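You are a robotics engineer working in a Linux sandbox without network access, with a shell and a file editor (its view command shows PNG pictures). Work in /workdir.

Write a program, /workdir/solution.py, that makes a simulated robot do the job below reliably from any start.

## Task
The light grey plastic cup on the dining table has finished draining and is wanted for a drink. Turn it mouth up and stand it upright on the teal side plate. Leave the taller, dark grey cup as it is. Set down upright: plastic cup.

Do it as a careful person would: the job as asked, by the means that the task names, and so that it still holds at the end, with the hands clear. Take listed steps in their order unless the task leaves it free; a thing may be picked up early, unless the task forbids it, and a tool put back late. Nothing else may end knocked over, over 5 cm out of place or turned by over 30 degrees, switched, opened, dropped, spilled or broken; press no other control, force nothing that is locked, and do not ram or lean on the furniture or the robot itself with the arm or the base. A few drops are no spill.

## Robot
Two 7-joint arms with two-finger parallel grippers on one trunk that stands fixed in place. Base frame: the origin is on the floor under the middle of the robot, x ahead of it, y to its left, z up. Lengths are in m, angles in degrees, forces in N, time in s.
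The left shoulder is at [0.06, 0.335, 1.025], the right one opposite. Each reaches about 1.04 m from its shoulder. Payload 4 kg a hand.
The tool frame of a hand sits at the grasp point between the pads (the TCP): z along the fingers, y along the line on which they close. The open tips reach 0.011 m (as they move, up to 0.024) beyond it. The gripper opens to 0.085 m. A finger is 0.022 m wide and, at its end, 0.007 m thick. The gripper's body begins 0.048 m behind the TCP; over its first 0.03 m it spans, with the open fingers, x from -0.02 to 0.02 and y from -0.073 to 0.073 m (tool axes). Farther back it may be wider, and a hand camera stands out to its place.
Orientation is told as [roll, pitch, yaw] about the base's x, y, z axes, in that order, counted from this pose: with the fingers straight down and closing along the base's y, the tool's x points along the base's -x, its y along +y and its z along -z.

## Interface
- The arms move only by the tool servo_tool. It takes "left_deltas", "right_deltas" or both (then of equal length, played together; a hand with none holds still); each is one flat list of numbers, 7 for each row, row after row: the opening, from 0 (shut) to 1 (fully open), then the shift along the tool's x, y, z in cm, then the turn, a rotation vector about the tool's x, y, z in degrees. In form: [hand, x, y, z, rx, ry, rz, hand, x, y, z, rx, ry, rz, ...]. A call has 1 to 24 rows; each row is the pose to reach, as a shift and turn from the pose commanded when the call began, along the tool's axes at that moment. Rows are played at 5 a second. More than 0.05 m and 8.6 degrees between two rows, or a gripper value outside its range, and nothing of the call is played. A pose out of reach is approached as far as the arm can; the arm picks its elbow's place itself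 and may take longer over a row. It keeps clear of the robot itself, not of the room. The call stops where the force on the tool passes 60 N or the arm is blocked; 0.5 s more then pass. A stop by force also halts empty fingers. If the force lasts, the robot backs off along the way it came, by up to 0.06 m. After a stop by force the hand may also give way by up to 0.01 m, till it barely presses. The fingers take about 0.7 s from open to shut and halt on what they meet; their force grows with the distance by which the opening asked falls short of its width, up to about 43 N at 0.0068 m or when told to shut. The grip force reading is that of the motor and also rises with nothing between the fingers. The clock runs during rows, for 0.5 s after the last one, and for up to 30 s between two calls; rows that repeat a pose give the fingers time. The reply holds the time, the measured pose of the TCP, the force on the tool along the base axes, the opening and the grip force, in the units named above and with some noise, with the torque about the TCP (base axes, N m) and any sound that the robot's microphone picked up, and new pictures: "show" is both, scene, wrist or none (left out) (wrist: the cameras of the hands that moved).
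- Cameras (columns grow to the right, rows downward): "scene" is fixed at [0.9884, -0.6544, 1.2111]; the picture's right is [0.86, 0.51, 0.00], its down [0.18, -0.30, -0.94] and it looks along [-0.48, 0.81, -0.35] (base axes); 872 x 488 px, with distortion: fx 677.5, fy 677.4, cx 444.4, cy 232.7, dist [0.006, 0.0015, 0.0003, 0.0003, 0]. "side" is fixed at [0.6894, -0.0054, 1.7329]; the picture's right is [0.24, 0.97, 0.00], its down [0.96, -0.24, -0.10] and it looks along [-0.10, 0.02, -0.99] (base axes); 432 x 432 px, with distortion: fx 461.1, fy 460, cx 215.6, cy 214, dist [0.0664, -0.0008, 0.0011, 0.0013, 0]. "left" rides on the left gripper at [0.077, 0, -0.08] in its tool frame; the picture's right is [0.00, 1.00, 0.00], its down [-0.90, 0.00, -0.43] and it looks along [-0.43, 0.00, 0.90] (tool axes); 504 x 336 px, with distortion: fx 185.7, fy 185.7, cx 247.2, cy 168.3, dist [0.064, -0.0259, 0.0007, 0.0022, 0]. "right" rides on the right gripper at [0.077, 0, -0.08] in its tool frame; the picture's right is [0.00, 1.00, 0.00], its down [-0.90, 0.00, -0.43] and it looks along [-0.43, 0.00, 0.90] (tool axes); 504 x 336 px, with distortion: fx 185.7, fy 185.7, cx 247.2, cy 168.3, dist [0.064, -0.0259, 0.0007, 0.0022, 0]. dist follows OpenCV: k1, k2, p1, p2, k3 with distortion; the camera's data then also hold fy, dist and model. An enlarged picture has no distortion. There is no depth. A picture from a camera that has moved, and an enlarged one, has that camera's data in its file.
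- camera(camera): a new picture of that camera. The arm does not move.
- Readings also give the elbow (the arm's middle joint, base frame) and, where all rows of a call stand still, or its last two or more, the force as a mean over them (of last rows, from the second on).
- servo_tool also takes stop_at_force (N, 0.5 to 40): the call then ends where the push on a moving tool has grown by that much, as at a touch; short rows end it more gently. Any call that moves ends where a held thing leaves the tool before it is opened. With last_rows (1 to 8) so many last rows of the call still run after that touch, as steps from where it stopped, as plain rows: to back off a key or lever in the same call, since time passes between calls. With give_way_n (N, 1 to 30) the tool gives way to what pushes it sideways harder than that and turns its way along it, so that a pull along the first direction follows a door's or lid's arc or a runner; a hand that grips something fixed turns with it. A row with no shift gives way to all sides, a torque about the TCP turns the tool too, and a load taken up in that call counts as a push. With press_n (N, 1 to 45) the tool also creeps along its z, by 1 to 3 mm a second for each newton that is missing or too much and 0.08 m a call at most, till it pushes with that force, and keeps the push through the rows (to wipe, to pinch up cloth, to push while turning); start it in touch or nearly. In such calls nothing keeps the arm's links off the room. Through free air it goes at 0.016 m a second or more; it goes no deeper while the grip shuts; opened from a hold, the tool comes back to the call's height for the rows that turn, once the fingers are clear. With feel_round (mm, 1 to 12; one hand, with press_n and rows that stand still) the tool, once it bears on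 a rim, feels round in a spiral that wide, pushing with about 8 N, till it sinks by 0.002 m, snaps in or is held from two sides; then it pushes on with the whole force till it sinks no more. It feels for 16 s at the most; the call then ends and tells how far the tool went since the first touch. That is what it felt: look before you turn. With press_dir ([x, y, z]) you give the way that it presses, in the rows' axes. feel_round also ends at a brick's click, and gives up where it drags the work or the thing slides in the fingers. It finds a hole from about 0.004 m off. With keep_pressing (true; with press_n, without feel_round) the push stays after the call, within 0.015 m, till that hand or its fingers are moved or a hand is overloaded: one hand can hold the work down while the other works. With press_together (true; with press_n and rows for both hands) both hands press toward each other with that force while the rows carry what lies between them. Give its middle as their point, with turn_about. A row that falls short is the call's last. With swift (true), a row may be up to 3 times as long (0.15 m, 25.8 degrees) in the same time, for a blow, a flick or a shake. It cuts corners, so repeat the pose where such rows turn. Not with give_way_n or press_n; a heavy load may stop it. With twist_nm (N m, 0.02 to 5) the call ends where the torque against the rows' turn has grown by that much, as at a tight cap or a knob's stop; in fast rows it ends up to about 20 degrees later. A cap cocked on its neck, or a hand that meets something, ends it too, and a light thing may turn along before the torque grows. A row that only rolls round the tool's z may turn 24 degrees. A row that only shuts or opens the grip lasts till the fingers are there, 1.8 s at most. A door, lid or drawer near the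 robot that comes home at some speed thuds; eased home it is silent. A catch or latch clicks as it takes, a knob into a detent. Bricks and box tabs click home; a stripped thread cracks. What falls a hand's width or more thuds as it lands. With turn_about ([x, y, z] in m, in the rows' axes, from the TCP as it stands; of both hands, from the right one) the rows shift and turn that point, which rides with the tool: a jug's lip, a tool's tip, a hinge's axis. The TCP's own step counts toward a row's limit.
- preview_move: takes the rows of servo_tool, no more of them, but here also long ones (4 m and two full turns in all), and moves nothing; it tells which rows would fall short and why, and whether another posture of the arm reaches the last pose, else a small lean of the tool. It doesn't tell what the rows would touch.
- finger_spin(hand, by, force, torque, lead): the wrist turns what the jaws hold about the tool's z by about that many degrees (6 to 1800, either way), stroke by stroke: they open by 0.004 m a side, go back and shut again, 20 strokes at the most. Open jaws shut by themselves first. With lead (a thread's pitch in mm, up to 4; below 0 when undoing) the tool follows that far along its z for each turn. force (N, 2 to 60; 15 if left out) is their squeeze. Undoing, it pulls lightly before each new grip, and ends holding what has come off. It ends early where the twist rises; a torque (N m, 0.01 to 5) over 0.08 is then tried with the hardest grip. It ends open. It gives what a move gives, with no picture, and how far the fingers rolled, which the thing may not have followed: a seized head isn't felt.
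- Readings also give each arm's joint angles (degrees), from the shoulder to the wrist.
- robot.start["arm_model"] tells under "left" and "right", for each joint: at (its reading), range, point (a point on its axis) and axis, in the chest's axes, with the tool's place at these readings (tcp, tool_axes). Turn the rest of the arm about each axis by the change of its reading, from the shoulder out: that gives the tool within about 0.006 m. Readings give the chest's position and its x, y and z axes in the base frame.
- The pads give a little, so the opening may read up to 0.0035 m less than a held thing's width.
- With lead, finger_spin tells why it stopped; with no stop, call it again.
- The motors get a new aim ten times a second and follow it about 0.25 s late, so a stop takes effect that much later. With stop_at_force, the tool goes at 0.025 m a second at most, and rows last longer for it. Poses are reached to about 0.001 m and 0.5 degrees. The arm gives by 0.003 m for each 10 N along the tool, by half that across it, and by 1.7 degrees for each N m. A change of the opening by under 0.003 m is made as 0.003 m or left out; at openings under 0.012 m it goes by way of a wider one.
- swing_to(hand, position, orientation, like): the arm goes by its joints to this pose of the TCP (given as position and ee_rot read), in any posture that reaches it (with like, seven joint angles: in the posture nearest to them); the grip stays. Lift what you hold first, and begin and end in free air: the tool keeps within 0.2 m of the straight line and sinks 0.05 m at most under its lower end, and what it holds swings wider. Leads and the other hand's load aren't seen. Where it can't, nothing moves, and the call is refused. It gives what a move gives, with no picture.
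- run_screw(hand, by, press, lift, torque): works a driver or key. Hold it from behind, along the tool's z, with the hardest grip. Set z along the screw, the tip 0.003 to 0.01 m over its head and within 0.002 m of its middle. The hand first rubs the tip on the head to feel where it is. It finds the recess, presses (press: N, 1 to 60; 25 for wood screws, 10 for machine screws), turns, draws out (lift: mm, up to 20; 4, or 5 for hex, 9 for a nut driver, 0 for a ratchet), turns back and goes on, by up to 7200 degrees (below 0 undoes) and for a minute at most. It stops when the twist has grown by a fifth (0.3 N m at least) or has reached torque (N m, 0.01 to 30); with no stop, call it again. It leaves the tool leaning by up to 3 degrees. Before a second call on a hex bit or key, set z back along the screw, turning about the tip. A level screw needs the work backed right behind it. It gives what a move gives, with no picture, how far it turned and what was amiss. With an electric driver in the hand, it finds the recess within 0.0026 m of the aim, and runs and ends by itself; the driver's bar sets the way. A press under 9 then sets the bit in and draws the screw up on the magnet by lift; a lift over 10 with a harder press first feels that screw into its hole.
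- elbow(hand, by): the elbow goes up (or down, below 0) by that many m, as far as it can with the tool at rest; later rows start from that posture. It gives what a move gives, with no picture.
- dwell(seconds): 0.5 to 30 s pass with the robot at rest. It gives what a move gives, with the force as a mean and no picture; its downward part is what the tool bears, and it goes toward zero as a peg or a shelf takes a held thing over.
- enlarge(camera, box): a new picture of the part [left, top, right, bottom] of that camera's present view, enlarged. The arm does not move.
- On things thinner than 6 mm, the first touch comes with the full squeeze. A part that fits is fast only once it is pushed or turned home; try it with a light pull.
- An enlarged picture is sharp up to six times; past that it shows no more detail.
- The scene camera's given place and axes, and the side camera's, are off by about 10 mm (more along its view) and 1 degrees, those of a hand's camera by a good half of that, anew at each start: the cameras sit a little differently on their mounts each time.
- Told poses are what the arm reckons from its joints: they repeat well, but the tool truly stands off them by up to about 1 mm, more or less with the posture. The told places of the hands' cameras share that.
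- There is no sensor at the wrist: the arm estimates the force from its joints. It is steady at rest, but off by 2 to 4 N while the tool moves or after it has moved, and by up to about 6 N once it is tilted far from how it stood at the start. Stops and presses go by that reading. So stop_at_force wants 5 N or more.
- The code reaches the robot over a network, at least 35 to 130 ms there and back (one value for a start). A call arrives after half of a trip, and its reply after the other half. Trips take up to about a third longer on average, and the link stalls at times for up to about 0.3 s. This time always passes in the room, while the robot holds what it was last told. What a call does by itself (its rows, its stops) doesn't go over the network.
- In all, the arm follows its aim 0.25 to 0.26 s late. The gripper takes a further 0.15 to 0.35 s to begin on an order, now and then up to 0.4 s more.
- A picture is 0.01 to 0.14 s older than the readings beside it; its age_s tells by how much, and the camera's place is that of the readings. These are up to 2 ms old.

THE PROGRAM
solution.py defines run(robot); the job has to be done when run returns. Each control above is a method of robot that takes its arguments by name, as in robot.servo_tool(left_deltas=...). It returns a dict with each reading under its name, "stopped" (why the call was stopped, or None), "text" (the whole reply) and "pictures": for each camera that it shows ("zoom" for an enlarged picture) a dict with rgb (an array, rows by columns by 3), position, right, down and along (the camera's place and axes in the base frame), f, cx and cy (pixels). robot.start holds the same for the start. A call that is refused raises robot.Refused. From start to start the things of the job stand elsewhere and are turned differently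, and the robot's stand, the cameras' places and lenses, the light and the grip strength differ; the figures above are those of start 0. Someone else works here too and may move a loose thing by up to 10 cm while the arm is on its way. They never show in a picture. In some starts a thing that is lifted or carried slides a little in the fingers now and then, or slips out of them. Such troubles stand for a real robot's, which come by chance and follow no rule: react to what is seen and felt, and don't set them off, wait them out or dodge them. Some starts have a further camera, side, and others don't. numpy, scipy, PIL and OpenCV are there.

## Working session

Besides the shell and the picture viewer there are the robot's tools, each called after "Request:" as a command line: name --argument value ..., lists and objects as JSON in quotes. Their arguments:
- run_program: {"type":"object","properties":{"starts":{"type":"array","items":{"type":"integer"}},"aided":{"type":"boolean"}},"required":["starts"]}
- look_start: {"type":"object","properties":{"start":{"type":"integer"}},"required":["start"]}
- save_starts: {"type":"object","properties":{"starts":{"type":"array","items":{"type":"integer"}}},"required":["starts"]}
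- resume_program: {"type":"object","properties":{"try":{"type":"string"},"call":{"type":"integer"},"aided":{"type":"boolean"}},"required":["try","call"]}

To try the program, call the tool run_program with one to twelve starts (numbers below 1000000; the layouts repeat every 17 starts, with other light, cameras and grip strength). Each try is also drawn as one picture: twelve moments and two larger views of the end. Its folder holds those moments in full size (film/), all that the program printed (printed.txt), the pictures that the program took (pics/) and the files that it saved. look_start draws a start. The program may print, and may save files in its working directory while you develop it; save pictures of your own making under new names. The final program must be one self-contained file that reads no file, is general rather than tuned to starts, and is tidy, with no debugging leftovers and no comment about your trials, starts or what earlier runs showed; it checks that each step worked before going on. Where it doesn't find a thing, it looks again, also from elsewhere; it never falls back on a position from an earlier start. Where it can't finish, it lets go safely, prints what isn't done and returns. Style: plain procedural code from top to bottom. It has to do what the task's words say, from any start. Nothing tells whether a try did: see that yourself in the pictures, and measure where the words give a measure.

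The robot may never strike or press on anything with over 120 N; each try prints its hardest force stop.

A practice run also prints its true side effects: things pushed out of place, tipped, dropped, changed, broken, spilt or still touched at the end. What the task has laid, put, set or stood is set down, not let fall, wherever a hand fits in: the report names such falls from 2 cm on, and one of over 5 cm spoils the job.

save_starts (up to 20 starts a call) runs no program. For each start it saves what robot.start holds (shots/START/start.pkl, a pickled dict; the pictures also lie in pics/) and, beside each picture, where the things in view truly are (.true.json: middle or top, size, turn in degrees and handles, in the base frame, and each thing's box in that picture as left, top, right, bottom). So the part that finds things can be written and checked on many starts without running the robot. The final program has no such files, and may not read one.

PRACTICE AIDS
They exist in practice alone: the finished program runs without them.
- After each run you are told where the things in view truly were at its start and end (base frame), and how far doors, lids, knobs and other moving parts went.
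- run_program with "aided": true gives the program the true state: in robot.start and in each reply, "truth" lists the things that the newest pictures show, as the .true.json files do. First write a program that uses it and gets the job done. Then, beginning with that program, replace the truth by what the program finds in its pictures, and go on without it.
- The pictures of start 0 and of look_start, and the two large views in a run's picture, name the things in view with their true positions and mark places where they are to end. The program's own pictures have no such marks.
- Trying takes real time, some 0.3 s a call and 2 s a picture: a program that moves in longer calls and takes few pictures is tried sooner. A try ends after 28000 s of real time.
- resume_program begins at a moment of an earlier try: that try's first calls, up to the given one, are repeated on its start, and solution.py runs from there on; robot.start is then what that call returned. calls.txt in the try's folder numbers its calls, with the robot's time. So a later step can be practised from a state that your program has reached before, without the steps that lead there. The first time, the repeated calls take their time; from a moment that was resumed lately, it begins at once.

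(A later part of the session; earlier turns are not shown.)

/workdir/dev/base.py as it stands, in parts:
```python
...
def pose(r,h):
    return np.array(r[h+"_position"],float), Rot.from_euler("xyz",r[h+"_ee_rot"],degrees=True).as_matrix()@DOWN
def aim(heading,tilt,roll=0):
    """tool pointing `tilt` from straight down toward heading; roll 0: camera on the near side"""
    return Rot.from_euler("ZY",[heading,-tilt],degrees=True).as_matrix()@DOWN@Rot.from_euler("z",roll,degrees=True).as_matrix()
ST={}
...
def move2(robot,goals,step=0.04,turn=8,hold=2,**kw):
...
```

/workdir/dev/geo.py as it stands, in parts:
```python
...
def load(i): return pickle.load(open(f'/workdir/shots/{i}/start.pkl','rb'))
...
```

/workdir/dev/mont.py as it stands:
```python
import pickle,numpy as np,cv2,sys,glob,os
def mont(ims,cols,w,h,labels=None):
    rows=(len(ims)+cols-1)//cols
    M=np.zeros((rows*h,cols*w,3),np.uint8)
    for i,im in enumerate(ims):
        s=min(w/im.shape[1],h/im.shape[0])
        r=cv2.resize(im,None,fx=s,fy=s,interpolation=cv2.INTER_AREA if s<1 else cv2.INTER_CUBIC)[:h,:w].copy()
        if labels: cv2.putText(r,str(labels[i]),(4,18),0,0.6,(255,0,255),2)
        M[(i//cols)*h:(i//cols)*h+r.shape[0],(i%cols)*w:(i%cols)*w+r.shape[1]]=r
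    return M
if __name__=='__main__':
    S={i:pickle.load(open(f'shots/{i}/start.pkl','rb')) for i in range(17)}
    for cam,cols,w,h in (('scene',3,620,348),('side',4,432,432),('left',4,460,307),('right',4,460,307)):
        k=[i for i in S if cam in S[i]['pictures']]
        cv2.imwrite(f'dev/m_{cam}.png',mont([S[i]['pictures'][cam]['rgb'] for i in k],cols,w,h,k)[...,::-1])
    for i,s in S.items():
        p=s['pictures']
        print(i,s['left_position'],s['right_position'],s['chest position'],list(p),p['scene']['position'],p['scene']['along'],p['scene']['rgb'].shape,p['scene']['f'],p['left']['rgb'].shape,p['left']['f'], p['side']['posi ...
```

Request:
run_program --starts '[0,1,2,3,4,5,6,7,8]'

```text
start 0: the program ran to its end; ended at 5 s after 5 calls; force stops 0; side effects: none; picture: runs/005_start0/film.png
truly, at the start (base frame, m): 
truly, at the end (base frame, m): 
['left_joint angles: [-4.2, 27.5, -32.1, 64.9, 15.7, 86.5, 160.4]', 'left_elbow: [0.2501, 0.3499, 1.4001]', 'right_joint angles: [-5.9, 42.2, -70.8, 58.2, 43.9, 97.9, 136.6]', 'right_elbow: [0.3359, -0.368, 1.341]']
['left_joint angles: [-9.1, 25.1, -25.3, 71.7, 5.2, 67.9, 129.0]', 'left_elbow: [0.2331, 0.3641, 1.407]', 'right_joint angles: [-8.4, 62.8, -113.1, 67.6, 89.0, 112.7, 175.1]', 'right_elbow: [0.425, -0.399, 1.222]', 'right hand out of reach, approached as far as the arm can: row 8 (row 8: joint 7 at its end (1 is at the shoulder); short by 0.007 m and 7.0 degrees)']
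['left_joint angles: [-10.4, 25.2, -24.9, 72.4, 2.8, 66.9, 126.3]', 'left_elbow: [0.2319, 0.368, 1.4069]', 'right_joint angles: [-6.8, 65.5, -118.0, 68.2, 94.0, 116.9, 175.2]', 'right_elbow: [0.4358, -0.3902, 1.204]', 'right hand out of reach, approached as far as the arm can: row 1 (row 1: joint 6, 7 at its end (1 is at the shoulder); short by 0.005 m and 7.0 degrees)']
{'stopped': None, 'text': 'right hand would fall short: row 2, 3 (row 2: joint 7 at its end (1 is at the shoulder); short by 0.194 m and 0.0 degrees; another posture of the arm reaches the last pose)', 'right hand would fall short': 'row 2, 3 (row 2: joint 7 at its end (1 is at the shoulder); short by 0.194 m and 0.0 degrees; another posture of the arm reaches the last pose)', 'pictures': {}}
{'stopped': None, 'text': 'every row is in reach', 'every row is in reach': '', 'pictures': {}}

start 1: the program ran to its end; ended at 6 s after 5 calls; force stops 0; side effects: none; picture: runs/005_start1/film.png
truly, at the start (base frame, m): 
truly, at the end (base frame, m): 
['left_joint angles: [-7.9, 29.0, -39.9, 64.7, 19.9, 87.4, 157.5]', 'left_elbow: [0.258, 0.364, 1.3951]', 'right_joint angles: [4.1, 32.5, -37.7, 58.5, 21.6, 90.2, 149.1]', 'right_elbow: [0.283, -0.3211, 1.382]']
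['left_joint angles: [-13.5, 26.3, -33.0, 71.8, 9.7, 67.9, 125.7]', 'left_elbow: [0.2369, 0.379, 1.4041]', 'right_joint angles: [-6.5, 65.8, -118.8, 68.0, 94.7, 117.4, 175.1]', 'right_elbow: [0.437, -0.3881, 1.202]', 'right hand out of reach, approached as far as the arm can: row 8 (row 8: joint 6, 7 at its end (1 is at the shoulder); short by 0.008 m and 7.0 degrees)']
['left_joint angles: [-14.8, 26.6, -32.7, 72.0, 7.2, 67.3, 123.0]', 'left_elbow: [0.237, 0.3832, 1.4029]', 'right_joint angles: [-6.5, 65.8, -118.7, 68.0, 94.6, 117.4, 175.1]', 'right_elbow: [0.437, -0.3881, 1.2028]', 'right hand out of reach, approached as far as the arm can: row 1 (row 1: joint 6, 7 at its end (1 is at the shoulder); short by 0.005 m and 8.0 degrees)']
{'stopped': None, 'text': 'right hand would fall short: row 2, 3 (row 2: joint 7 at its end (1 is at the shoulder); short by 0.19 m and 0.0 degrees; another posture of the arm reaches the last pose)', 'right hand would fall short': 'row 2, 3 (row 2: joint 7 at its end (1 is at the shoulder); short by 0.19 m and 0.0 degrees; another posture of the arm reaches the last pose)', 'pictures': {}}
{'stopped': None, 'text': 'every row is in reach', 'every row is in reach': '', 'pictures': {}}

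start 2: the program ran to its end; ended at 6 s after 5 calls; force stops 0; side effects: none; picture: runs/005_start2/film.png
truly, at the start (base frame, m): 
truly, at the end (base frame, m): 
['left_joint angles: [-8.0, 29.2, -40.4, 64.7, 20.3, 87.5, 157.0]', 'left_elbow: [0.259, 0.365, 1.394]', 'right_joint angles: [-0.2, 35.2, -48.9, 58.2, 28.5, 92.2, 145.1]', 'right_elbow: [0.299, -0.3378, 1.3709]']
['left_joint angles: [-13.7, 26.3, -33.6, 71.6, 10.2, 68.2, 125.5]', 'left_elbow: [0.2368, 0.38, 1.403]', 'right_joint angles: [-8.1, 63.2, -113.9, 67.7, 89.9, 113.4, 175.1]', 'right_elbow: [0.427, -0.3972, 1.2199]', 'right hand out of reach, approached as far as the arm can: row 8 (row 8: joint 7 at its end (1 is at the shoulder); short by 0.007 m and 7.0 degrees)']
['left_joint angles: [-15.2, 26.5, -33.3, 72.3, 7.5, 66.8, 123.0]', 'left_elbow: [0.2358, 0.3851, 1.4031]', 'right_joint angles: [-6.6, 65.9, -118.9, 68.3, 95.0, 117.6, 175.3]', 'right_elbow: [0.4379, -0.3882, 1.2021]', 'right hand out of reach, approached as far as the arm can: row 1 (row 1: joint 6, 7 at its end (1 is at the shoulder); short by 0.005 m and 7.0 degrees)']
{'stopped': None, 'text': 'right hand would fall short: row 2, 3 (row 2: joint 7 at its end (1 is at the shoulder); short by 0.194 m and 0.0 degrees; another posture of the arm reaches the last pose)', 'right hand would fall short': 'row 2, 3 (row 2: joint 7 at its end (1 is at the shoulder); short by 0.194 m and 0.0 degrees; another posture of the arm reaches the last pose)', 'pictures': {}}
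{'stopped': None, 'text': 'every row is in reach', 'every row is in reach': '', 'pictures': {}}

start 3: the program ran to its end; ended at 6 s after 5 calls; force stops 0; side effects: none; picture: runs/005_start3/film.png
truly, at the start (base frame, m): 
truly, at the end (base frame, m): 
['left_joint angles: [-18.0, 38.6, -70.0, 64.0, 39.2, 94.6, 144.6]', 'left_elbow: [0.3021, 0.419, 1.3569]', 'right_joint angles: [-2.5, 37.3, -56.7, 58.3, 34.1, 93.8, 142.1]', 'right_elbow: [0.3099, -0.3492, 1.3629]']
['left_joint angles: [-27.5, 35.9, -65.7, 71.3, 32.7, 73.3, 110.3]', 'left_elbow: [0.2708, 0.4501, 1.369]', 'right_joint angles: [-6.8, 65.8, -118.6, 68.0, 94.5, 117.1, 175.3]', 'right_elbow: [0.4369, -0.3899, 1.2021]', 'right hand out of reach, approached as far as the arm can: row 8 (row 8: joint 6, 7 at its end (1 is at the shoulder); short by 0.007 m and 7.0 degrees)']
['left_joint angles: [-28.9, 36.1, -65.4, 71.6, 30.8, 71.8, 107.2]', 'left_elbow: [0.2689, 0.4548, 1.3678]', 'right_joint angles: [-6.8, 65.7, -118.5, 68.0, 94.4, 117.1, 175.3]', 'right_elbow: [0.437, -0.3901, 1.203]', 'right hand out of reach, approached as far as the arm can: row 1 (row 1: joint 6, 7 at its end (1 is at the shoulder); short by 0.005 m and 8.0 degrees)']
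{'stopped': None, 'text': 'right hand would fall short: row 2, 3 (row 2: joint 7 at its end (1 is at the shoulder); short by 0.19 m and 0.0 degrees; another posture of the arm reaches the last pose)', 'right hand would fall short': 'row 2, 3 (row 2: joint 7 at its end (1 is at the shoulder); short by 0.19 m and 0.0 degrees; another posture of the arm reaches the last pose)', 'pictures': {}}
{'stopped': None, 'text': 'every row is in reach', 'every row is in reach': '', 'pictures': {}}

start 4: the program ran to its end; ended at 6 s after 5 calls; force stops 0; side effects: none; picture: runs/005_start4/film.png
truly, at the start (base frame, m): 
truly, at the end (base frame, m): 
['left_joint angles: [-11.8, 31.3, -49.2, 64.6, 25.5, 88.9, 153.5]', 'left_elbow: [0.2681, 0.381, 1.3869]', 'right_joint angles: [-4.1, 39.5, -62.9, 58.0, 38.4, 95.8, 139.5]', 'right_elbow: [0.3221, -0.3568, 1.353]']
['left_joint angles: [-18.2, 28.5, -42.5, 71.3, 15.7, 69.2, 121.6]', 'left_elbow: [0.245, 0.398, 1.397]', 'right_joint angles: [-6.7, 65.6, -118.6, 67.9, 94.3, 117.0, 175.4]', 'right_elbow: [0.437, -0.389, 1.2041]', 'right hand out of reach, approached as far as the arm can: row 8 (row 8: joint 6, 7 at its end (1 is at the shoulder); short by 0.007 m and 7.0 degrees)']
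['left_joint angles: [-19.9, 28.6, -42.3, 72.0, 13.1, 67.7, 118.8]', 'left_elbow: [0.2437, 0.4042, 1.3961]', 'right_joint angles: [-6.7, 65.6, -118.5, 67.9, 94.2, 117.0, 175.4]', 'right_elbow: [0.436, -0.3892, 1.2039]', 'right hand out of reach, approached as far as the arm can: row 1 (row 1: joint 6, 7 at its end (1 is at the shoulder); short by 0.005 m and 8.0 degrees)']
{'stopped': None, 'text': 'right hand would fall short: row 2, 3 (row 2: joint 7 at its end (1 is at the shoulder); short by 0.19 m and 0.0 degrees; another posture of the arm reaches the last pose)', 'right hand would fall short': 'row 2, 3 (row 2: joint 7 at its end (1 is at the shoulder); short by 0.19 m and 0.0 degrees; another posture of the arm reaches the last pose)', 'pictures': {}}
{'stopped': None, 'text': 'every row is in reach', 'every row is in reach': '', 'pictures': {}}

start 5: the program ran to its end; ended at 6 s after 5 calls; force stops 0; side effects: none; picture: runs/005_start5/film.png
truly, at the start (base frame, m): 
truly, at the end (base frame, m): 
['left_joint angles: [-3.0, 27.2, -29.9, 64.9, 14.8, 86.4, 161.3]', 'left_elbow: [0.2491, 0.346, 1.4]', 'right_joint angles: [-5.3, 41.4, -68.5, 58.0, 42.4, 97.4, 137.5]', 'right_elbow: [0.3319, -0.3649, 1.3438]']
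['left_joint angles: [-8.1, 24.7, -23.2, 72.0, 3.8, 67.7, 129.9]', 'left_elbow: [0.2311, 0.36, 1.4079]', 'right_joint angles: [-6.7, 66.0, -119.1, 68.2, 94.8, 117.3, 175.5]', 'right_elbow: [0.438, -0.3899, 1.201]', 'right hand out of reach, approached as far as the arm can: row 8 (row 8: joint 6, 7 at its end (1 is at the shoulder); short by 0.007 m and 7.0 degrees)']
['left_joint angles: [-9.6, 24.9, -22.9, 72.6, 1.2, 66.6, 127.3]', 'left_elbow: [0.2319, 0.3651, 1.407]', 'right_joint angles: [-6.7, 66.0, -119.0, 68.1, 94.7, 117.3, 175.4]', 'right_elbow: [0.4381, -0.3889, 1.2009]', 'right hand out of reach, approached as far as the arm can: row 1 (row 1: joint 6, 7 at its end (1 is at the shoulder); short by 0.005 m and 8.0 degrees)']
{'stopped': None, 'text': 'right hand would fall short: row 2, 3 (row 2: joint 7 at its end (1 is at the shoulder); short by 0.19 m and 0.0 degrees; another posture of the arm reaches the last pose)', 'right hand would fall short': 'row 2, 3 (row 2: joint 7 at its end (1 is at the shoulder); short by 0.19 m and 0.0 degrees; another posture of the arm reaches the last pose)', 'pictures': {}}
{'stopped': None, 'text': 'every row is in reach', 'every row is in reach': '', 'pictures': {}}

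start 6: the program ran to its end; ended at 6 s after 5 calls; force stops 0; side effects: none; picture: runs/005_start6/film.png
truly, at the start (base frame, m): 
truly, at the end (base frame, m): 
['left_joint angles: [-3.9, 27.6, -32.0, 64.7, 16.0, 86.9, 160.1]', 'left_elbow: [0.2511, 0.349, 1.399]', 'right_joint angles: [-0.7, 35.2, -50.0, 58.6, 29.3, 92.0, 144.7]', 'right_elbow: [0.299, -0.34, 1.371]']
['left_joint angles: [-9.3, 25.0, -25.4, 71.8, 5.0, 67.9, 129.0]', 'left_elbow: [0.2319, 0.364, 1.4069]', 'right_joint angles: [-8.4, 63.0, -113.4, 67.5, 89.1, 112.8, 175.0]', 'right_elbow: [0.4261, -0.398, 1.221]', 'right hand out of reach, approached as far as the arm can: row 8 (row 8: joint 7 at its end (1 is at the shoulder); short by 0.007 m and 7.0 degrees)']
['left_joint angles: [-10.5, 25.1, -25.0, 72.5, 2.6, 66.6, 126.2]', 'left_elbow: [0.2318, 0.3679, 1.4071]', 'right_joint angles: [-6.8, 65.8, -118.6, 68.4, 94.5, 117.0, 174.9]', 'right_elbow: [0.437, -0.3901, 1.2022]', 'right hand out of reach, approached as far as the arm can: row 1 (row 1: joint 6, 7 at its end (1 is at the shoulder); short by 0.005 m and 7.0 degrees)']
{'stopped': None, 'text': 'right hand would fall short: row 2, 3 (row 2: joint 7 at its end (1 is at the shoulder); short by 0.19 m and 0.0 degrees; another posture of the arm reaches the last pose)', 'right hand would fall short': 'row 2, 3 (row 2: joint 7 at its end (1 is at the shoulder); short by 0.19 m and 0.0 degrees; another posture of the arm reaches the last pose)', 'pictures': {}}
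{'stopped': None, 'text': 'every row is in reach', 'every row is in reach': '', 'pictures': {}}

start 7: the program ran to its end; ended at 6 s after 5 calls; force stops 0; side effects: none; picture: runs/005_start7/film.png
truly, at the start (base frame, m): 
truly, at the end (base frame, m): 
['left_joint angles: [-4.9, 27.6, -33.4, 65.0, 16.5, 86.5, 159.7]', 'left_elbow: [0.25, 0.353, 1.399]', 'right_joint angles: [-4.4, 40.1, -64.4, 57.8, 39.3, 96.4, 138.8]', 'right_elbow: [0.3251, -0.359, 1.3511]']
['left_joint angles: [-9.8, 25.3, -26.6, 71.8, 6.1, 67.9, 128.6]', 'left_elbow: [0.2331, 0.3659, 1.4071]', 'right_joint angles: [-6.6, 66.0, -119.2, 68.2, 95.1, 117.5, 175.2]', 'right_elbow: [0.438, -0.3889, 1.2011]', 'right hand out of reach, approached as far as the arm can: row 8 (row 8: joint 6, 7 at its end (1 is at the shoulder); short by 0.007 m and 7.0 degrees)']
['left_joint angles: [-11.4, 25.4, -26.4, 72.4, 3.3, 66.8, 126.0]', 'left_elbow: [0.233, 0.371, 1.406]', 'right_joint angles: [-6.9, 66.1, -119.2, 68.6, 94.9, 117.4, 175.0]', 'right_elbow: [0.4378, -0.39, 1.1999]', 'right hand out of reach, approached as far as the arm can: row 1 (row 1: joint 6, 7 at its end (1 is at the shoulder); short by 0.003 m and 8.0 degrees)']
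{'stopped': None, 'text': 'right hand would fall short: row 2, 3 (row 2: joint 7 at its end (1 is at the shoulder); short by 0.193 m and 0.0 degrees; another posture of the arm reaches the last pose)', 'right hand would fall short': 'row 2, 3 (row 2: joint 7 at its end (1 is at the shoulder); short by 0.193 m and 0.0 degrees; another posture of the arm reaches the last pose)', 'pictures': {}}
{'stopped': None, 'text': 'every row is in reach', 'every row is in reach': '', 'pictures': {}}

start 8: the program ran to its end; ended at 6 s after 5 calls; force stops 0; side effects: none; picture: runs/005_start8/film.png
truly, at the start (base frame, m): 
truly, at the end (base frame, m): 
['left_joint angles: [-5.2, 27.9, -34.1, 64.8, 16.8, 86.7, 159.5]', 'left_elbow: [0.2519, 0.3541, 1.3982]', 'right_joint angles: [3.6, 32.9, -39.0, 58.4, 22.6, 90.5, 148.8]', 'right_elbow: [0.285, -0.3229, 1.38]']
['left_joint angles: [-10.2, 25.4, -27.3, 71.9, 6.4, 67.8, 128.3]', 'left_elbow: [0.234, 0.368, 1.4059]', 'right_joint angles: [-8.6, 62.3, -112.5, 67.5, 88.2, 112.1, 175.6]', 'right_elbow: [0.4239, -0.4001, 1.2248]', 'right hand out of reach, approached as far as the arm can: row 8 (row 8: joint 7 at its end (1 is at the shoulder); short by 0.007 m and 7.0 degrees)']
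['left_joint angles: [-11.7, 25.5, -27.0, 72.3, 3.7, 66.7, 125.6]', 'left_elbow: [0.2339, 0.372, 1.406]', 'right_joint angles: [-6.7, 65.7, -118.6, 68.1, 94.6, 117.1, 175.2]', 'right_elbow: [0.437, -0.389, 1.203]', 'right hand out of reach, approached as far as the arm can: row 1 (row 1: joint 6, 7 at its end (1 is at the shoulder); short by 0.005 m and 7.0 degrees)']
{'stopped': None, 'text': 'right hand would fall short: row 2, 3 (row 2: joint 7 at its end (1 is at the shoulder); short by 0.19 m and 0.0 degrees; another posture of the arm reaches the last pose)', 'right hand would fall short': 'row 2, 3 (row 2: joint 7 at its end (1 is at the shoulder); short by 0.19 m and 0.0 degrees; another posture of the arm reaches the last pose)', 'pictures': {}}
{'stopped': None, 'text': 'every row is in reach', 'every row is in reach': '', 'pictures': {}}
```

```bash
cd /workdir; cat dev/base.py > solution.py; cat >> solution.py <<'E'
def run(robot):
    ST.update(robot.start)
    out=[robot.start]
    P=np.array([0.78,0.04,0.77])
    for off,hd,tilt,roll in (((-0.22,0.17,0.33),5,5,0),((-0.12,0.2,0.31),20,28,-90),((-0.12,0.25,0.27),35,52,-180)):
        g={h:(P+np.array(off)*[1,s,1],aim(-s*hd,tilt,s*roll),1.0) for h,s in (("left",1),("right",-1))}
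        r=move2(robot,g,show="wrist")
        out.append(r)
        if "reach" in r["text"]: print("short")
    pickle.dump(out,open("views.pkl","wb"))
E
```

```text
(no output)
```

Request:
run_program --starts '[0,1,2,3,4,5,6,7,8]'

```text
start 0: the program ran to its end; ended at 8 s after 3 calls; force stops 0; side effects: none; picture: runs/006_start0/film.png
truly, at the start (base frame, m): 
truly, at the end (base frame, m):

start 1: the program ran to its end; ended at 8 s after 3 calls; force stops 0; side effects: none; picture: runs/006_start1/film.png
truly, at the start (base frame, m): 
truly, at the end (base frame, m):

start 2: the program ran to its end; ended at 8 s after 3 calls; force stops 0; side effects: none; picture: runs/006_start2/film.png
truly, at the start (base frame, m): 
truly, at the end (base frame, m):

start 3: the program ran to its end; ended at 8 s after 3 calls; force stops 0; side effects: none; picture: runs/006_start3/film.png
truly, at the start (base frame, m): 
truly, at the end (base frame, m):

start 4: the program ran to its end; ended at 8 s after 3 calls; force stops 0; side effects: none; picture: runs/006_start4/film.png
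truly, at the start (base frame, m): 
truly, at the end (base frame, m):

start 5: the program ran to its end; ended at 8 s after 3 calls; force stops 0; side effects: none; picture: runs/006_start5/film.png
truly, at the start (base frame, m): 
truly, at the end (base frame, m):

start 6: the program ran to its end; ended at 8 s after 3 calls; force stops 0; side effects: none; picture: runs/006_start6/film.png
truly, at the start (base frame, m): 
truly, at the end (base frame, m):

start 7: the program ran to its end; ended at 8 s after 3 calls; force stops 0; side effects: none; picture: runs/006_start7/film.png
truly, at the start (base frame, m): 
truly, at the end (base frame, m):

start 8: the program ran to its end; ended at 8 s after 3 calls; force stops 0; side effects: none; picture: runs/006_start8/film.png
truly, at the start (base frame, m): 
truly, at the end (base frame, m):
```

Request:
run_program --starts '[9,10,11,12,13,14,15,16]'

```text
start 9: the program ran to its end; ended at 8 s after 3 calls; force stops 0; side effects: none; picture: runs/007_start9/film.png
truly, at the start (base frame, m): 
truly, at the end (base frame, m):

start 10: the program ran to its end; ended at 8 s after 3 calls; force stops 0; side effects: none; picture: runs/007_start10/film.png
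truly, at the start (base frame, m): 
truly, at the end (base frame, m):

start 11: the program ran to its end; ended at 8 s after 3 calls; force stops 0; side effects: none; picture: runs/007_start11/film.png
truly, at the start (base frame, m): 
truly, at the end (base frame, m):

start 12: the program ran to its end; ended at 8 s after 3 calls; force stops 0; side effects: none; picture: runs/007_start12/film.png
truly, at the start (base frame, m): 
truly, at the end (base frame, m):

start 13: the program ran to its end; ended at 8 s after 3 calls; force stops 0; side effects: none; picture: runs/007_start13/film.png
truly, at the start (base frame, m): 
truly, at the end (base frame, m):

start 14: the program ran to its end; ended at 8 s after 3 calls; force stops 0; side effects: none; picture: runs/007_start14/film.png
truly, at the start (base frame, m): 
truly, at the end (base frame, m):

start 15: the program ran to its end; ended at 8 s after 3 calls; force stops 0; side effects: none; picture: runs/007_start15/film.png
truly, at the start (base frame, m): 
truly, at the end (base frame, m):

start 16: the program ran to its end; ended at 8 s after 3 calls; force stops 0; side effects: none; picture: runs/007_start16/film.png
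truly, at the start (base frame, m): 
truly, at the end (base frame, m):
```

```bash
cd /workdir/dev; python3 -c "
from mont import *
ims=[];L=[]
for i in (1,3,6,7,9,13):
    V=pickle.load(open(glob.glob(f'/workdir/runs/00[67]_start{i}/views.pkl')[0],'rb'))
    for h in ('left','right'):
        for k in (1,2,3): ims.append(V[k]['pictures'][h]['rgb']);L.append(i)
cv2.imwrite('t.png',mont(ims,6,300,200,L)[...,::-1])
for k in (1,2,3): print(V[k]['left_joint angles'],V[k]['right_joint angles'])
"
```

```text
[-8.2, 29.4, -41.3, 64.6, 21.1, 87.8, 156.7] [-3.9, 39.2, -61.8, 57.8, 37.3, 95.6, 140.1]
[-12.7, 24.2, -26.9, 78.9, 7.2, 51.4, 97.3] [-13.5, 30.8, -48.1, 75.9, 30.2, 55.5, 74.3]
[-43.0, 28.1, -41.5, 102.5, -45.8, 23.6, 84.1] [-40.7, 31.6, -55.7, 104.4, -7.2, 11.0, 41.9]
```

View /workdir/dev/t.png

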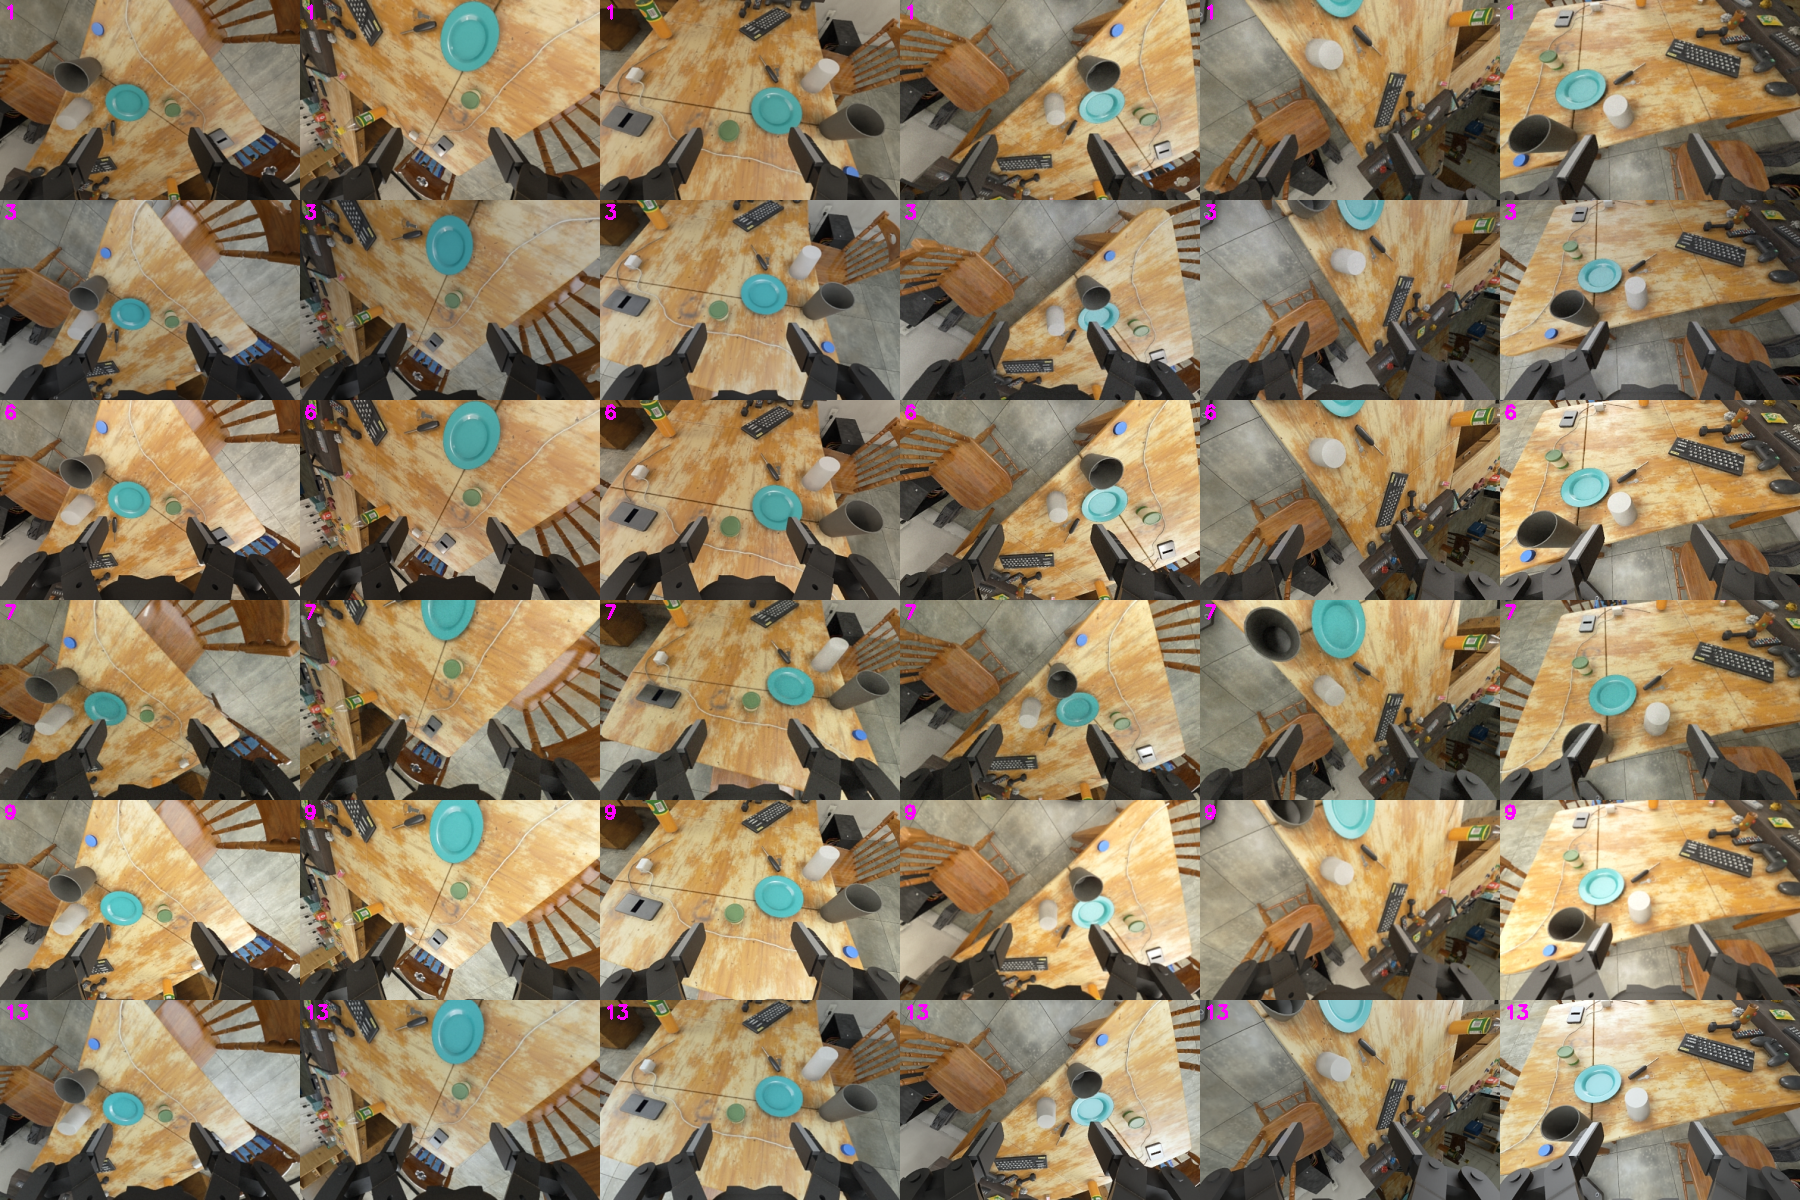

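```bash
cd /workdir/dev; cat > vis.py <<'E'
import itertools

import cv2
import numpy as np
from scipy.ndimage import map_coordinates
from scipy.optimize import least_squares
from scipy.spatial.transform import Rotation

UP = np.array([0.0, 0.0, 1.0])
CUP = (0.033, 0.042, 0.1075)
DARK_CUP = (0.033, 0.0415, 0.127)
PLATE = (0.055, 0.09, 0.018)
CAMERAS = ("left", "right", "scene", "side")


def unit(v):
    return v / (np.linalg.norm(v, axis=-1, keepdims=True) + 1e-12)


def dot(a, b):
    return np.sum(a * b, axis=-1, keepdims=True)


def turn(rotvec):
    return Rotation.from_rotvec(rotvec).as_matrix()


def grid(*ranges):
    return np.stack(np.meshgrid(*ranges, indexing="ij"), -1).astype(float)


def ramp(x, zero, one):
    return np.clip((x - zero) / (one - zero), 0, 1)


def make_view(name, picture):
    rgb = cv2.GaussianBlur(picture["rgb"].astype(np.float32), (0, 0), 0.7)
    red, green, blue = np.moveaxis(np.log(rgb + 8), -1, 0)
    warmth = red - blue
    wood = (warmth > 0.45) & (red > green) & (green > blue) & (green > 4.3)
    if wood.mean() < 0.01:
        wood = np.ones_like(wood)
    shade = green - np.median(green[wood])
    grey = ramp(warmth, 0.5, 0.3) * ramp(red - green, -0.16, -0.08)
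    axes = np.array([picture["right"], picture["down"], picture["along"]], float)
    return {
        "name": name, "rgb": picture["rgb"], "position": np.array(picture["position"], float),
        "axes": Rotation.from_matrix(axes).as_matrix(),
        "focal": np.array([picture["f"], picture.get("fy", picture["f"])]),
        "centre": np.array([picture["cx"], picture["cy"]]),
        "dist": picture.get("dist", np.zeros(5)),
        "lab": cv2.cvtColor(rgb / 255, cv2.COLOR_RGB2Lab) * np.float32([0.5, 1, 1]),
        "grain": blue, "warmth":warmth,"shade":shade,"rg":red-green,
        "wood": ramp(warmth, 0.2, 0.35) * ramp(shade, -0.8, -0.6),
        "light": grey * ramp(shade, -0.6, -0.35),
        "dark": ramp(warmth, 0.7, 0.5) * ramp(red - green, -0.2, -0.1) * ramp(shade, -0.3, -0.55),
        "teal": ramp(green - red, 0.06, 0.14) * ramp(blue - red, 0.03, 0.1) * ramp(green - blue, -0.2, -0.1),
    }


def remounted(view, error):
    return dict(view, position=view["position"] + error[:3] @ view["axes"],
                axes=turn(error[3:]) @ view["axes"])


def project(view, points):
    local = (points - view["position"]) @ view["axes"].T
    depth = np.maximum(local[..., 2], 1e-3)
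    x, y = np.clip(local[..., 0] / depth, -1.7, 1.7), np.clip(local[..., 1] / depth, -1.7, 1.7)
    k1, k2, p1, p2 = view["dist"][:4]
    rr = x * x + y * y
    gain = 1 + k1 * rr + k2 * rr * rr
    bent = np.stack([x * gain + 2 * p1 * x * y + p2 * (rr + 2 * x * x),
                     y * gain + 2 * p2 * x * y + p1 * (rr + 2 * y * y)], -1)
    return bent * view["focal"] + view["centre"]


def sample(image, pixels):
    return map_coordinates(image, [pixels[..., 1], pixels[..., 0]], order=1, cval=np.nan)


def match_grain(views, centre, reach):
    step, half = 0.002, 14
    span = np.arange(-0.36, 0.36, step)
    plane = grid(centre[0] + span, centre[1] + span, [centre[2]])[:, :, 0]
    grain, bare = [], []
    for view in views:
        pixels = project(view, plane)
        flat = np.nan_to_num(sample(view["grain"], pixels))
        grain.append(cv2.GaussianBlur(flat, (0, 0), 1.2) - cv2.GaussianBlur(flat, (0, 0), 6))
        bare.append(cv2.blur(np.nan_to_num(sample(view["wood"], pixels)), (33, 33)) > 0.92)
    wide = half + reach
    spots = range(wide, len(span) - wide, 20)
    matches = []
    for a, b in itertools.combinations(range(len(views)), 2):
        for i, j in itertools.product(spots, spots):
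            if not (bare[a][i, j] and bare[b][i, j]):
                continue
            fit = cv2.matchTemplate(grain[b][i - wide:i + wide + 1, j - wide:j + wide + 1],
                                    grain[a][i - half:i + half + 1, j - half:j + half + 1],
                                    cv2.TM_CCOEFF_NORMED)
            u, v = np.unravel_index(fit.argmax(), fit.shape)
            if fit[u, v] < 0.72 or min(u, v) == 0 or max(u, v) == 2 * reach:
                continue
            peak = [(lo - hi) / (2 * (lo + hi - 2 * top) - 1e-9)
                    for lo, top, hi in (fit[u - 1:u + 2, v], fit[u, v - 1:v + 2])]
            shift = step * np.array([u + peak[0] - reach, v + peak[1] - reach, 0])
            matches.append([(k, *(views[k]["axes"] @ (point - views[k]["position"])))
                            for k, point in ((a, plane[i, j]), (b, plane[i, j] + shift))])
    return np.array(matches).reshape(-1, 2, 4)


def calibrate(views, centre):
    doubt = np.repeat([0.005, 0.008, 0.005, 0.008, 0.01, 0.015, 0.01, 0.015], 3)
    guess = np.append(np.zeros(24), centre[2])

    def corrected(x):
        return [remounted(v, x[:24].reshape(4, 6)[CAMERAS.index(v["name"])]) for v in views]

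    def misfit(x):
        seen = corrected(x)
        index = matches[..., 0].astype(int)
        origins = np.array([v["position"] for v in seen])[index]
        rays = np.einsum("nki,nkij->nkj", matches[..., 1:], np.array([v["axes"] for v in seen])[index])
        hits = origins + rays * (x[24] - origins[..., 2:]) / rays[..., 2:]
        return np.append((hits[:, 0, :2] - hits[:, 1, :2]) / 0.001, x[:24] / doubt)

    for reach in (20, 8, 3):
        matches = match_grain(corrected(guess), [*centre[:2], guess[24]], reach)
        sol = least_squares(misfit, guess, loss="soft_l1" if reach > 8 else "cauchy", x_scale=0.01, ftol=1e-5)
        guess = sol.x
    print(len(matches), np.median(np.abs(sol.fun)).round(2), np.bincount(matches[...,0].astype(int).ravel()), end=' ')
    return dict(zip(CAMERAS, guess[:24].reshape(4, 6))), guess[24]


def outline(view, base, axis, shape, count):
    r0, r1, height = shape
    eye = view["position"] - base
    along = dot(eye, axis)
    near = unit(eye - along * axis)
    side = np.cross(axis, near)
    limb = np.arccos(np.clip((r0 + (r1 - r0) * along / height) / (dot(eye, near) + 1e-9), -1, 1))
    s = (np.arange(count) + 0.5) / count
    front, back = limb * (2 * s - 1), limb + 2 * (np.pi - limb) * s
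    angle = np.concatenate([np.where(along > 0, front, -back), limb + 0 * s,
                            np.where(along > height, back, -front), -limb + 0 * s], -1)[..., None]
    level = np.concatenate([0 * s, s, 0 * s + 1, 1 - s])[:, None]
    radial = np.cos(angle) * near[..., None, :] + np.sin(angle) * side[..., None, :]
    return base[..., None, :] + level * height * axis[..., None, :] + (r0 + (r1 - r0) * level) * radial


def spacing(pixels):
    return np.roll(pixels, -1, -2) - np.roll(pixels, 1, -2)


def score(views, colour, bases, axes, shape):
    total, weight = 0, 0.5
    for view in views:
        rim = project(view, outline(view, bases, axes, shape, 5))
        share = np.linalg.norm(spacing(rim), axis=-1) + 1e-9
        share /= share.sum(-1, keepdims=True)
        middle = (rim * share[..., None]).sum(-2, keepdims=True)
        core, inner, outer = (sample(view[colour], middle + k * (rim - middle)) for k in (0.4, 0.8, 1.25))
        contrast = np.minimum(core, inner) * (1 - outer)
        total += np.nansum(contrast * share, -1)
        weight += np.sum(np.isfinite(contrast) * share, -1)
    return total / weight


def refine(views, colour, base, axis, shape, free):
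    for reach in (0.014, 0.009, 0.005, 0.003):
        edges = []
        for view in views:
            points = outline(view, base, axis, shape, 20)
            rim = project(view, points)
            tangent = spacing(rim)
            normal = unit(tangent[:, ::-1] * [1, -1])
            normal *= np.sign(dot(normal, rim - rim.mean(0)))
            scale = view["focal"][0] / np.maximum((points - view["position"]) @ view["axes"][2], 0.02)[:, None]
            offsets = np.maximum(reach * scale, 2.5) * np.linspace(-1, 1, 41)
            line = rim[:, None] + offsets[..., None] * normal[:, None]
            across = 1.2 * normal[:, None]
            jump = np.linalg.norm([sample(view["lab"][..., c], line + across) - sample(view["lab"][..., c], line - across)
                                   for c in range(3)], axis=0)
            inside, outside = (sample(view[colour], line + k * across) for k in (-2.5, 2.5))
            strength = np.nan_to_num(np.minimum(jump, 12 + 0.2 * jump) * inside * (1.3 - outside))
            best = strength.argmax(1)
            found = (strength.max(1) > 2) & (best > 0) & (best < 40) & (np.linalg.norm(tangent, axis=1) > 0.8)
            edges.append((view, points[found] - base, line[np.arange(len(best)), best][found],
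                          (normal / np.maximum(0.0008 * scale, 0.5))[found]))

        def misfit(x):
            change = np.zeros(6)
            change[list(free)] = x
            spin = turn(change[3:])
            gaps = [dot(project(view, base + change[:3] + body @ spin.T) - edge, gauge)[:, 0]
                    for view, body, edge, gauge in edges]
            return np.concatenate(gaps + [change / [0.01, 0.01, 0.01, 0.1, 0.1, 0.1]])

        fit = least_squares(misfit, np.zeros(len(free)), loss="cauchy", x_scale=0.01, ftol=1e-4)
        change = np.zeros(6)
        change[list(free)] = fit.x
        base, axis = base + change[:3], turn(change[3:]) @ axis
    return base, axis, int(np.sum(np.abs(fit.fun[:-6]) < 2))
E
cat > t1.py <<'E'
from vis import *
import pickle,glob,time,sys
out={}
for i in range(17):
    V=pickle.load(open(glob.glob(f'/workdir/runs/00[67]_start{i}/views.pkl')[0],'rb'))
    t=time.time()
    first=[make_view(n,p) for n,p in V[0]['pictures'].items() if n!='side']
    G=grid(np.arange(.3,1.15,.02),np.arange(-.6,.6,.02),np.arange(.55,1.0,.015)).reshape(-1,3)
    G=G[np.nansum([sample(v['teal'],project(v,G)) for v in first],0)>.9]
    s=score(first,'teal',G,UP+0*G,PLATE);P=G[s.argmax()]
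    print(i,P.round(2),s.max().round(2),end=' ')
    views=[make_view(n,p) for r in V for n,p in r['pictures'].items() if n!='side']
    E,z=calibrate(views,P)
    print('z',z.round(4),round(time.time()-t,1))
    out[i]=(E,z)
pickle.dump(out,open('cal17.pkl','wb'))
E
python3 t1.py
```

```text
0 [0.78 0.06 0.76] 0.52 1519 0.57 [193 106 340 415 442 240 425 429 448] z 0.7593 2.5
1 [0.72 0.12 0.76] 0.66 1653 0.45 [163 370 426 420 437 232 417 396 445] z 0.7594 2.2
2 [0.76 0.02 0.76] 0.6 1816 0.55 [212 337 468 413 492 294 417 459 540] z 0.7591 2.5
3 [0.8  0.1  0.75] 0.67 1474 0.57 [172 257 362 368 339 289 356 357 448] z 0.7605 1.7
4 [0.76 0.08 0.76] 0.49 1140 0.53 [100  86 250 289 353 202 345 268 387] z 0.7603 1.7
5 [0.78 0.06 0.76] 0.57 954 0.4 [102  28 347 180 348 102 325  89 387] z 0.7597 1.9
6 [0.7  0.12 0.78] 0.65 1097 0.41 [ 80 141 241 307 301 190 304 283 347] z 0.7589 2.0
7 [0.74 0.02 0.78] 0.51 1832 0.6 [270 230 467 454 503 305 401 503 531] z 0.7589 2.5
8 [0.78 0.12 0.76] 0.63 1063 0.46 [106 157 243 283 259 200 291 266 321] z 0.7599 2.4
9 [0.74 0.08 0.76] 0.6 1527 0.42 [177 305 363 402 371 265 361 362 448] z 0.7598 2.1
10 [0.78 0.12 0.78] 0.42 1148 0.5 [ 75 189 258 277 323 191 344 257 382] z 0.7617 2.1
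11 [0.74 0.1  0.76] 0.49 1801 0.7 [168 413 456 457 479 263 463 424 479] z 0.7613 2.6
12 [0.78 0.1  0.76] 0.5 981 0.37 [139 141 238 255 240 158 263 215 313] z 0.7606 2.0
13 [0.74 0.1  0.76] 0.5 780 0.43 [110  84 191 206 205 113 214 178 259] z 0.7582 1.6
14 [0.74 0.08 0.76] 0.66 875 0.57 [157 156 163 235 217 154 208 190 270] z 0.7585 1.7
15 [0.74 0.1  0.76] 0.63 1318 0.51 [159 173 365 302 382 188 371 285 411] z 0.761 2.5
16 [0.76 0.1  0.75] 0.62 1696 0.44 [398 211 394 377 440 248 442 386 496] z 0.7598 2.3
```

```bash
cd /workdir/dev; cat > t2.py <<'E'
from vis import *
import pickle,glob,time,sys
from mont import mont
C=pickle.load(open('cal17.pkl','rb'))
ims=[];stats={k:[] for k in ('light','dark','teal','wood')}
for i in range(17):
    V=pickle.load(open(glob.glob(f'/workdir/runs/00[67]_start{i}/views.pkl')[0],'rb'))
    E,z=C[i]
    t=time.time()
    allv=[remounted(make_view(n,p),E[n]) for r in V for n,p in r['pictures'].items() if n!='side']
    views=[allv[0]]+allv[-2:]
    G=grid(np.arange(.4,1.15,.012),np.arange(-.5,.5,.012),[z]).reshape(-1,3)
    print(i,end=' ')
    for col,shape,ax,dz in (('teal',PLATE,UP,0),('dark',DARK_CUP,UP,0),('light',CUP,-UP,CUP[2])):
        B=G+dz*UP
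        s=score(views,col,B,ax+0*B,shape);P=B[s.argmax()]
        far=np.linalg.norm(B-P,axis=1)>.08
        b,a,n=refine(views,col,P,ax,shape,range(5 if col=='x' else 3))
        b2,a2,n2=refine(allv,col,P,ax,shape,range(3))
        print(col,b.round(3),s.max().round(2),s[far].max().round(2),n,((b2-b)*1000).round(0),end=' | ')
        for v in allv:
            r=project(v,outline(v,b2,a2,shape,10));m=r.mean(0)
            for k in (.3,.8):
                stats[col].append([np.nanmedian(sample(v[q],m+k*(r-m))) for q in ('warmth','rg','shade')])
            if col=='light':stats['wood'].append([np.nanpercentile(sample(v[q],m+1.3*(r-m)),30) for q in ('warmth','rg','shade')])
        if col=='light':
            b,a,n=refine(views,col,P,ax,shape,range(6));print(np.degrees(a[:2]).round(1),end='')
    print(round(time.time()-t,1))
    if i in (3,6,9,10):
        for v in views: ims+= [v['rgb'],(np.stack([v['light'],v['teal'],v['dark']],-1)*255).astype(np.uint8)]
for k,s in stats.items(): print(k,np.nanpercentile(s,[1,5,50,95,99],axis=0).T.round(2))
cv2.imwrite('t.png',mont(ims,6,320,210)[...,::-1])
E
python3 -W ignore t2.py
```

```text
0 teal [0.787 0.049 0.759] 0.79 0.2 57 [-1. -0.  1.] | dark [ 0.628 -0.053  0.759] 0.6 0.55 143 [0. 1. 1.] | light [ 0.786 -0.151  0.868] 0.78 0.32 164 [-0.  1.  0.] | [ 0.2 -0.2]1.0
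1 teal [0.714 0.119 0.76 ] 0.83 0.2 65 [-0.  0. -0.] | dark [0.556 0.019 0.759] 0.71 0.35 195 [0. 0. 0.] | light [ 0.713 -0.079  0.867] 0.72 0.26 215 [0. 0. 0.] | [0.2 0.3]0.8
2 teal [0.75  0.013 0.759] 0.83 0.21 66 [0. 1. 0.] | dark [ 0.593 -0.087  0.76 ] 0.45 0.37 157 [ 0.  0. -0.] | light [ 0.75  -0.185  0.867] 0.66 0.42 229 [0. 0. 0.] | [ 0.  -0.3]0.7
3 teal [0.783 0.12  0.761] 0.84 0.19 66 [ 0. -0.  0.] | dark [0.627 0.02  0.76 ] 0.62 0.37 186 [0. 0. 0.] | light [ 0.783 -0.077  0.868] 0.69 0.35 235 [ 0. -0.  0.] | [ 0.1 -0. ]0.7
4 teal [0.749 0.086 0.761] 0.84 0.19 66 [-0.  0. -0.] | dark [ 0.592 -0.013  0.76 ] 0.55 0.27 135 [-0. -0.  0.] | light [ 0.748 -0.112  0.868] 0.74 0.27 237 [0. 0. 0.] | [ 0.1 -0.1]0.7
5 teal [0.785 0.049 0.76 ] 0.81 0.18 59 [-0.  0.  0.] | dark [ 0.627 -0.052  0.759] 0.55 0.23 165 [1. 0. 0.] | light [ 0.785 -0.149  0.868] 0.57 0.31 203 [-0.  0.  0.] | [ 0.1 -0.3]0.8
6 teal [0.715 0.12  0.759] 0.83 0.24 64 [-0. -0.  0.] | dark [0.556 0.02  0.758] 0.56 0.31 150 [ 0. -0.  1.] | light [ 0.714 -0.077  0.865] 0.75 0.31 198 [-0. -1.  2.] | [0.1 0.4]1.1
7 teal [0.75  0.014 0.759] 0.84 0.21 63 [-0.  0.  0.] | dark [ 0.592 -0.086  0.759] 0.47 0.25 185 [0. 0. 0.] | light [ 0.75  -0.184  0.867] 0.76 0.4 229 [0. 1. 0.] | [-0.1 -0.1]0.8
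8 teal [0.784 0.12  0.76 ] 0.83 0.21 65 [-0. -0.  0.] | dark [0.627 0.021 0.759] 0.6 0.36 171 [ 0. -0.  0.] | light [ 0.784 -0.077  0.867] 0.73 0.29 214 [-0. -0.  1.] | [0.1 0.2]0.8
9 teal [0.749 0.084 0.76 ] 0.83 0.17 66 [0. 0. 0.] | dark [ 0.592 -0.016  0.759] 0.63 0.22 176 [0. 0. 0.] | light [ 0.75  -0.114  0.868] 0.74 0.4 231 [-0.  0.  0.] | [ 0.  -0.1]1.2
10 teal [0.785 0.121 0.762] 0.72 0.19 59 [-0. -0.  0.] | dark [0.629 0.021 0.761] 0.58 0.24 165 [ 0. -0.  1.] | light [ 0.785 -0.077  0.869] 0.76 0.27 225 [0. 0. 0.] | [0.3 0.5]0.7
11 teal [0.75  0.084 0.761] 0.83 0.19 66 [0. 0. 0.] | dark [ 0.593 -0.017  0.76 ] 0.63 0.22 165 [0. 0. 1.] | light [ 0.75  -0.113  0.869] 0.72 0.33 204 [0. 1. 0.] | [ 0.  -0.1]0.8
12 teal [0.785 0.12  0.76 ] 0.84 0.19 66 [-0.  0.  0.] | dark [0.628 0.019 0.76 ] 0.63 0.37 175 [1. 2. 0.] | light [ 0.785 -0.078  0.868] 0.71 0.55 229 [-0. -0.  0.] | [ 0.1 -0. ]0.8
13 teal [0.749 0.084 0.759] 0.83 0.2 66 [-0.  0.  0.] | dark [ 0.592 -0.016  0.759] 0.4 0.3 165 [-0.  0.  0.] | light [ 0.749 -0.114  0.866] 0.61 0.45 209 [0. 0. 0.] | [ 0.1 -0.1]0.8
14 teal [0.752 0.085 0.759] 0.83 0.19 66 [0. 0. 0.] | dark [ 0.594 -0.015  0.759] 0.5 0.35 163 [-0.  1.  0.] | light [ 0.751 -0.113  0.866] 0.68 0.44 222 [-0.  0.  0.] | [ 0.3 -0.4]0.8
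15 teal [0.75  0.085 0.76 ] 0.79 0.18 60 [-0.  0.  0.] | dark [ 0.592 -0.015  0.759] 0.73 0.48 133 [0. 0. 1.] | light [ 0.749 -0.112  0.869] 0.77 0.39 167 [0. 0. 0.] | [0.1 0.1]0.7
16 teal [0.75  0.084 0.76 ] 0.83 0.16 64 [-0.  0.  0.] | dark [ 0.592 -0.016  0.759] 0.64 0.2 167 [0. 1. 1.] | light [ 0.75  -0.114  0.868] 0.64 0.35 207 [0. 0. 0.] | [-0.2 -0.1]0.7
light [[-0.04 -0.01  0.08  0.2   0.26]
 [-0.03 -0.02  0.02  0.08  0.11]
 [-0.81 -0.44  0.25  0.43  0.53]]
dark [[-0.    0.05  0.18  0.33  0.4 ]
 [-0.02 -0.    0.06  0.12  0.17]
 [-1.44 -0.99 -0.5  -0.3  -0.17]]
teal [[-0.93 -0.88 -0.57  0.1   0.18]
 [-0.87 -0.83 -0.57  0.02  0.07]
 [-0.87 -0.46  0.18  0.47  0.58]]
wood [[-0.06  0.04  0.47  0.64  0.73]
 [-0.05 -0.01  0.16  0.23  0.28]
 [-0.89 -0.71 -0.06  0.22  0.31]]
```

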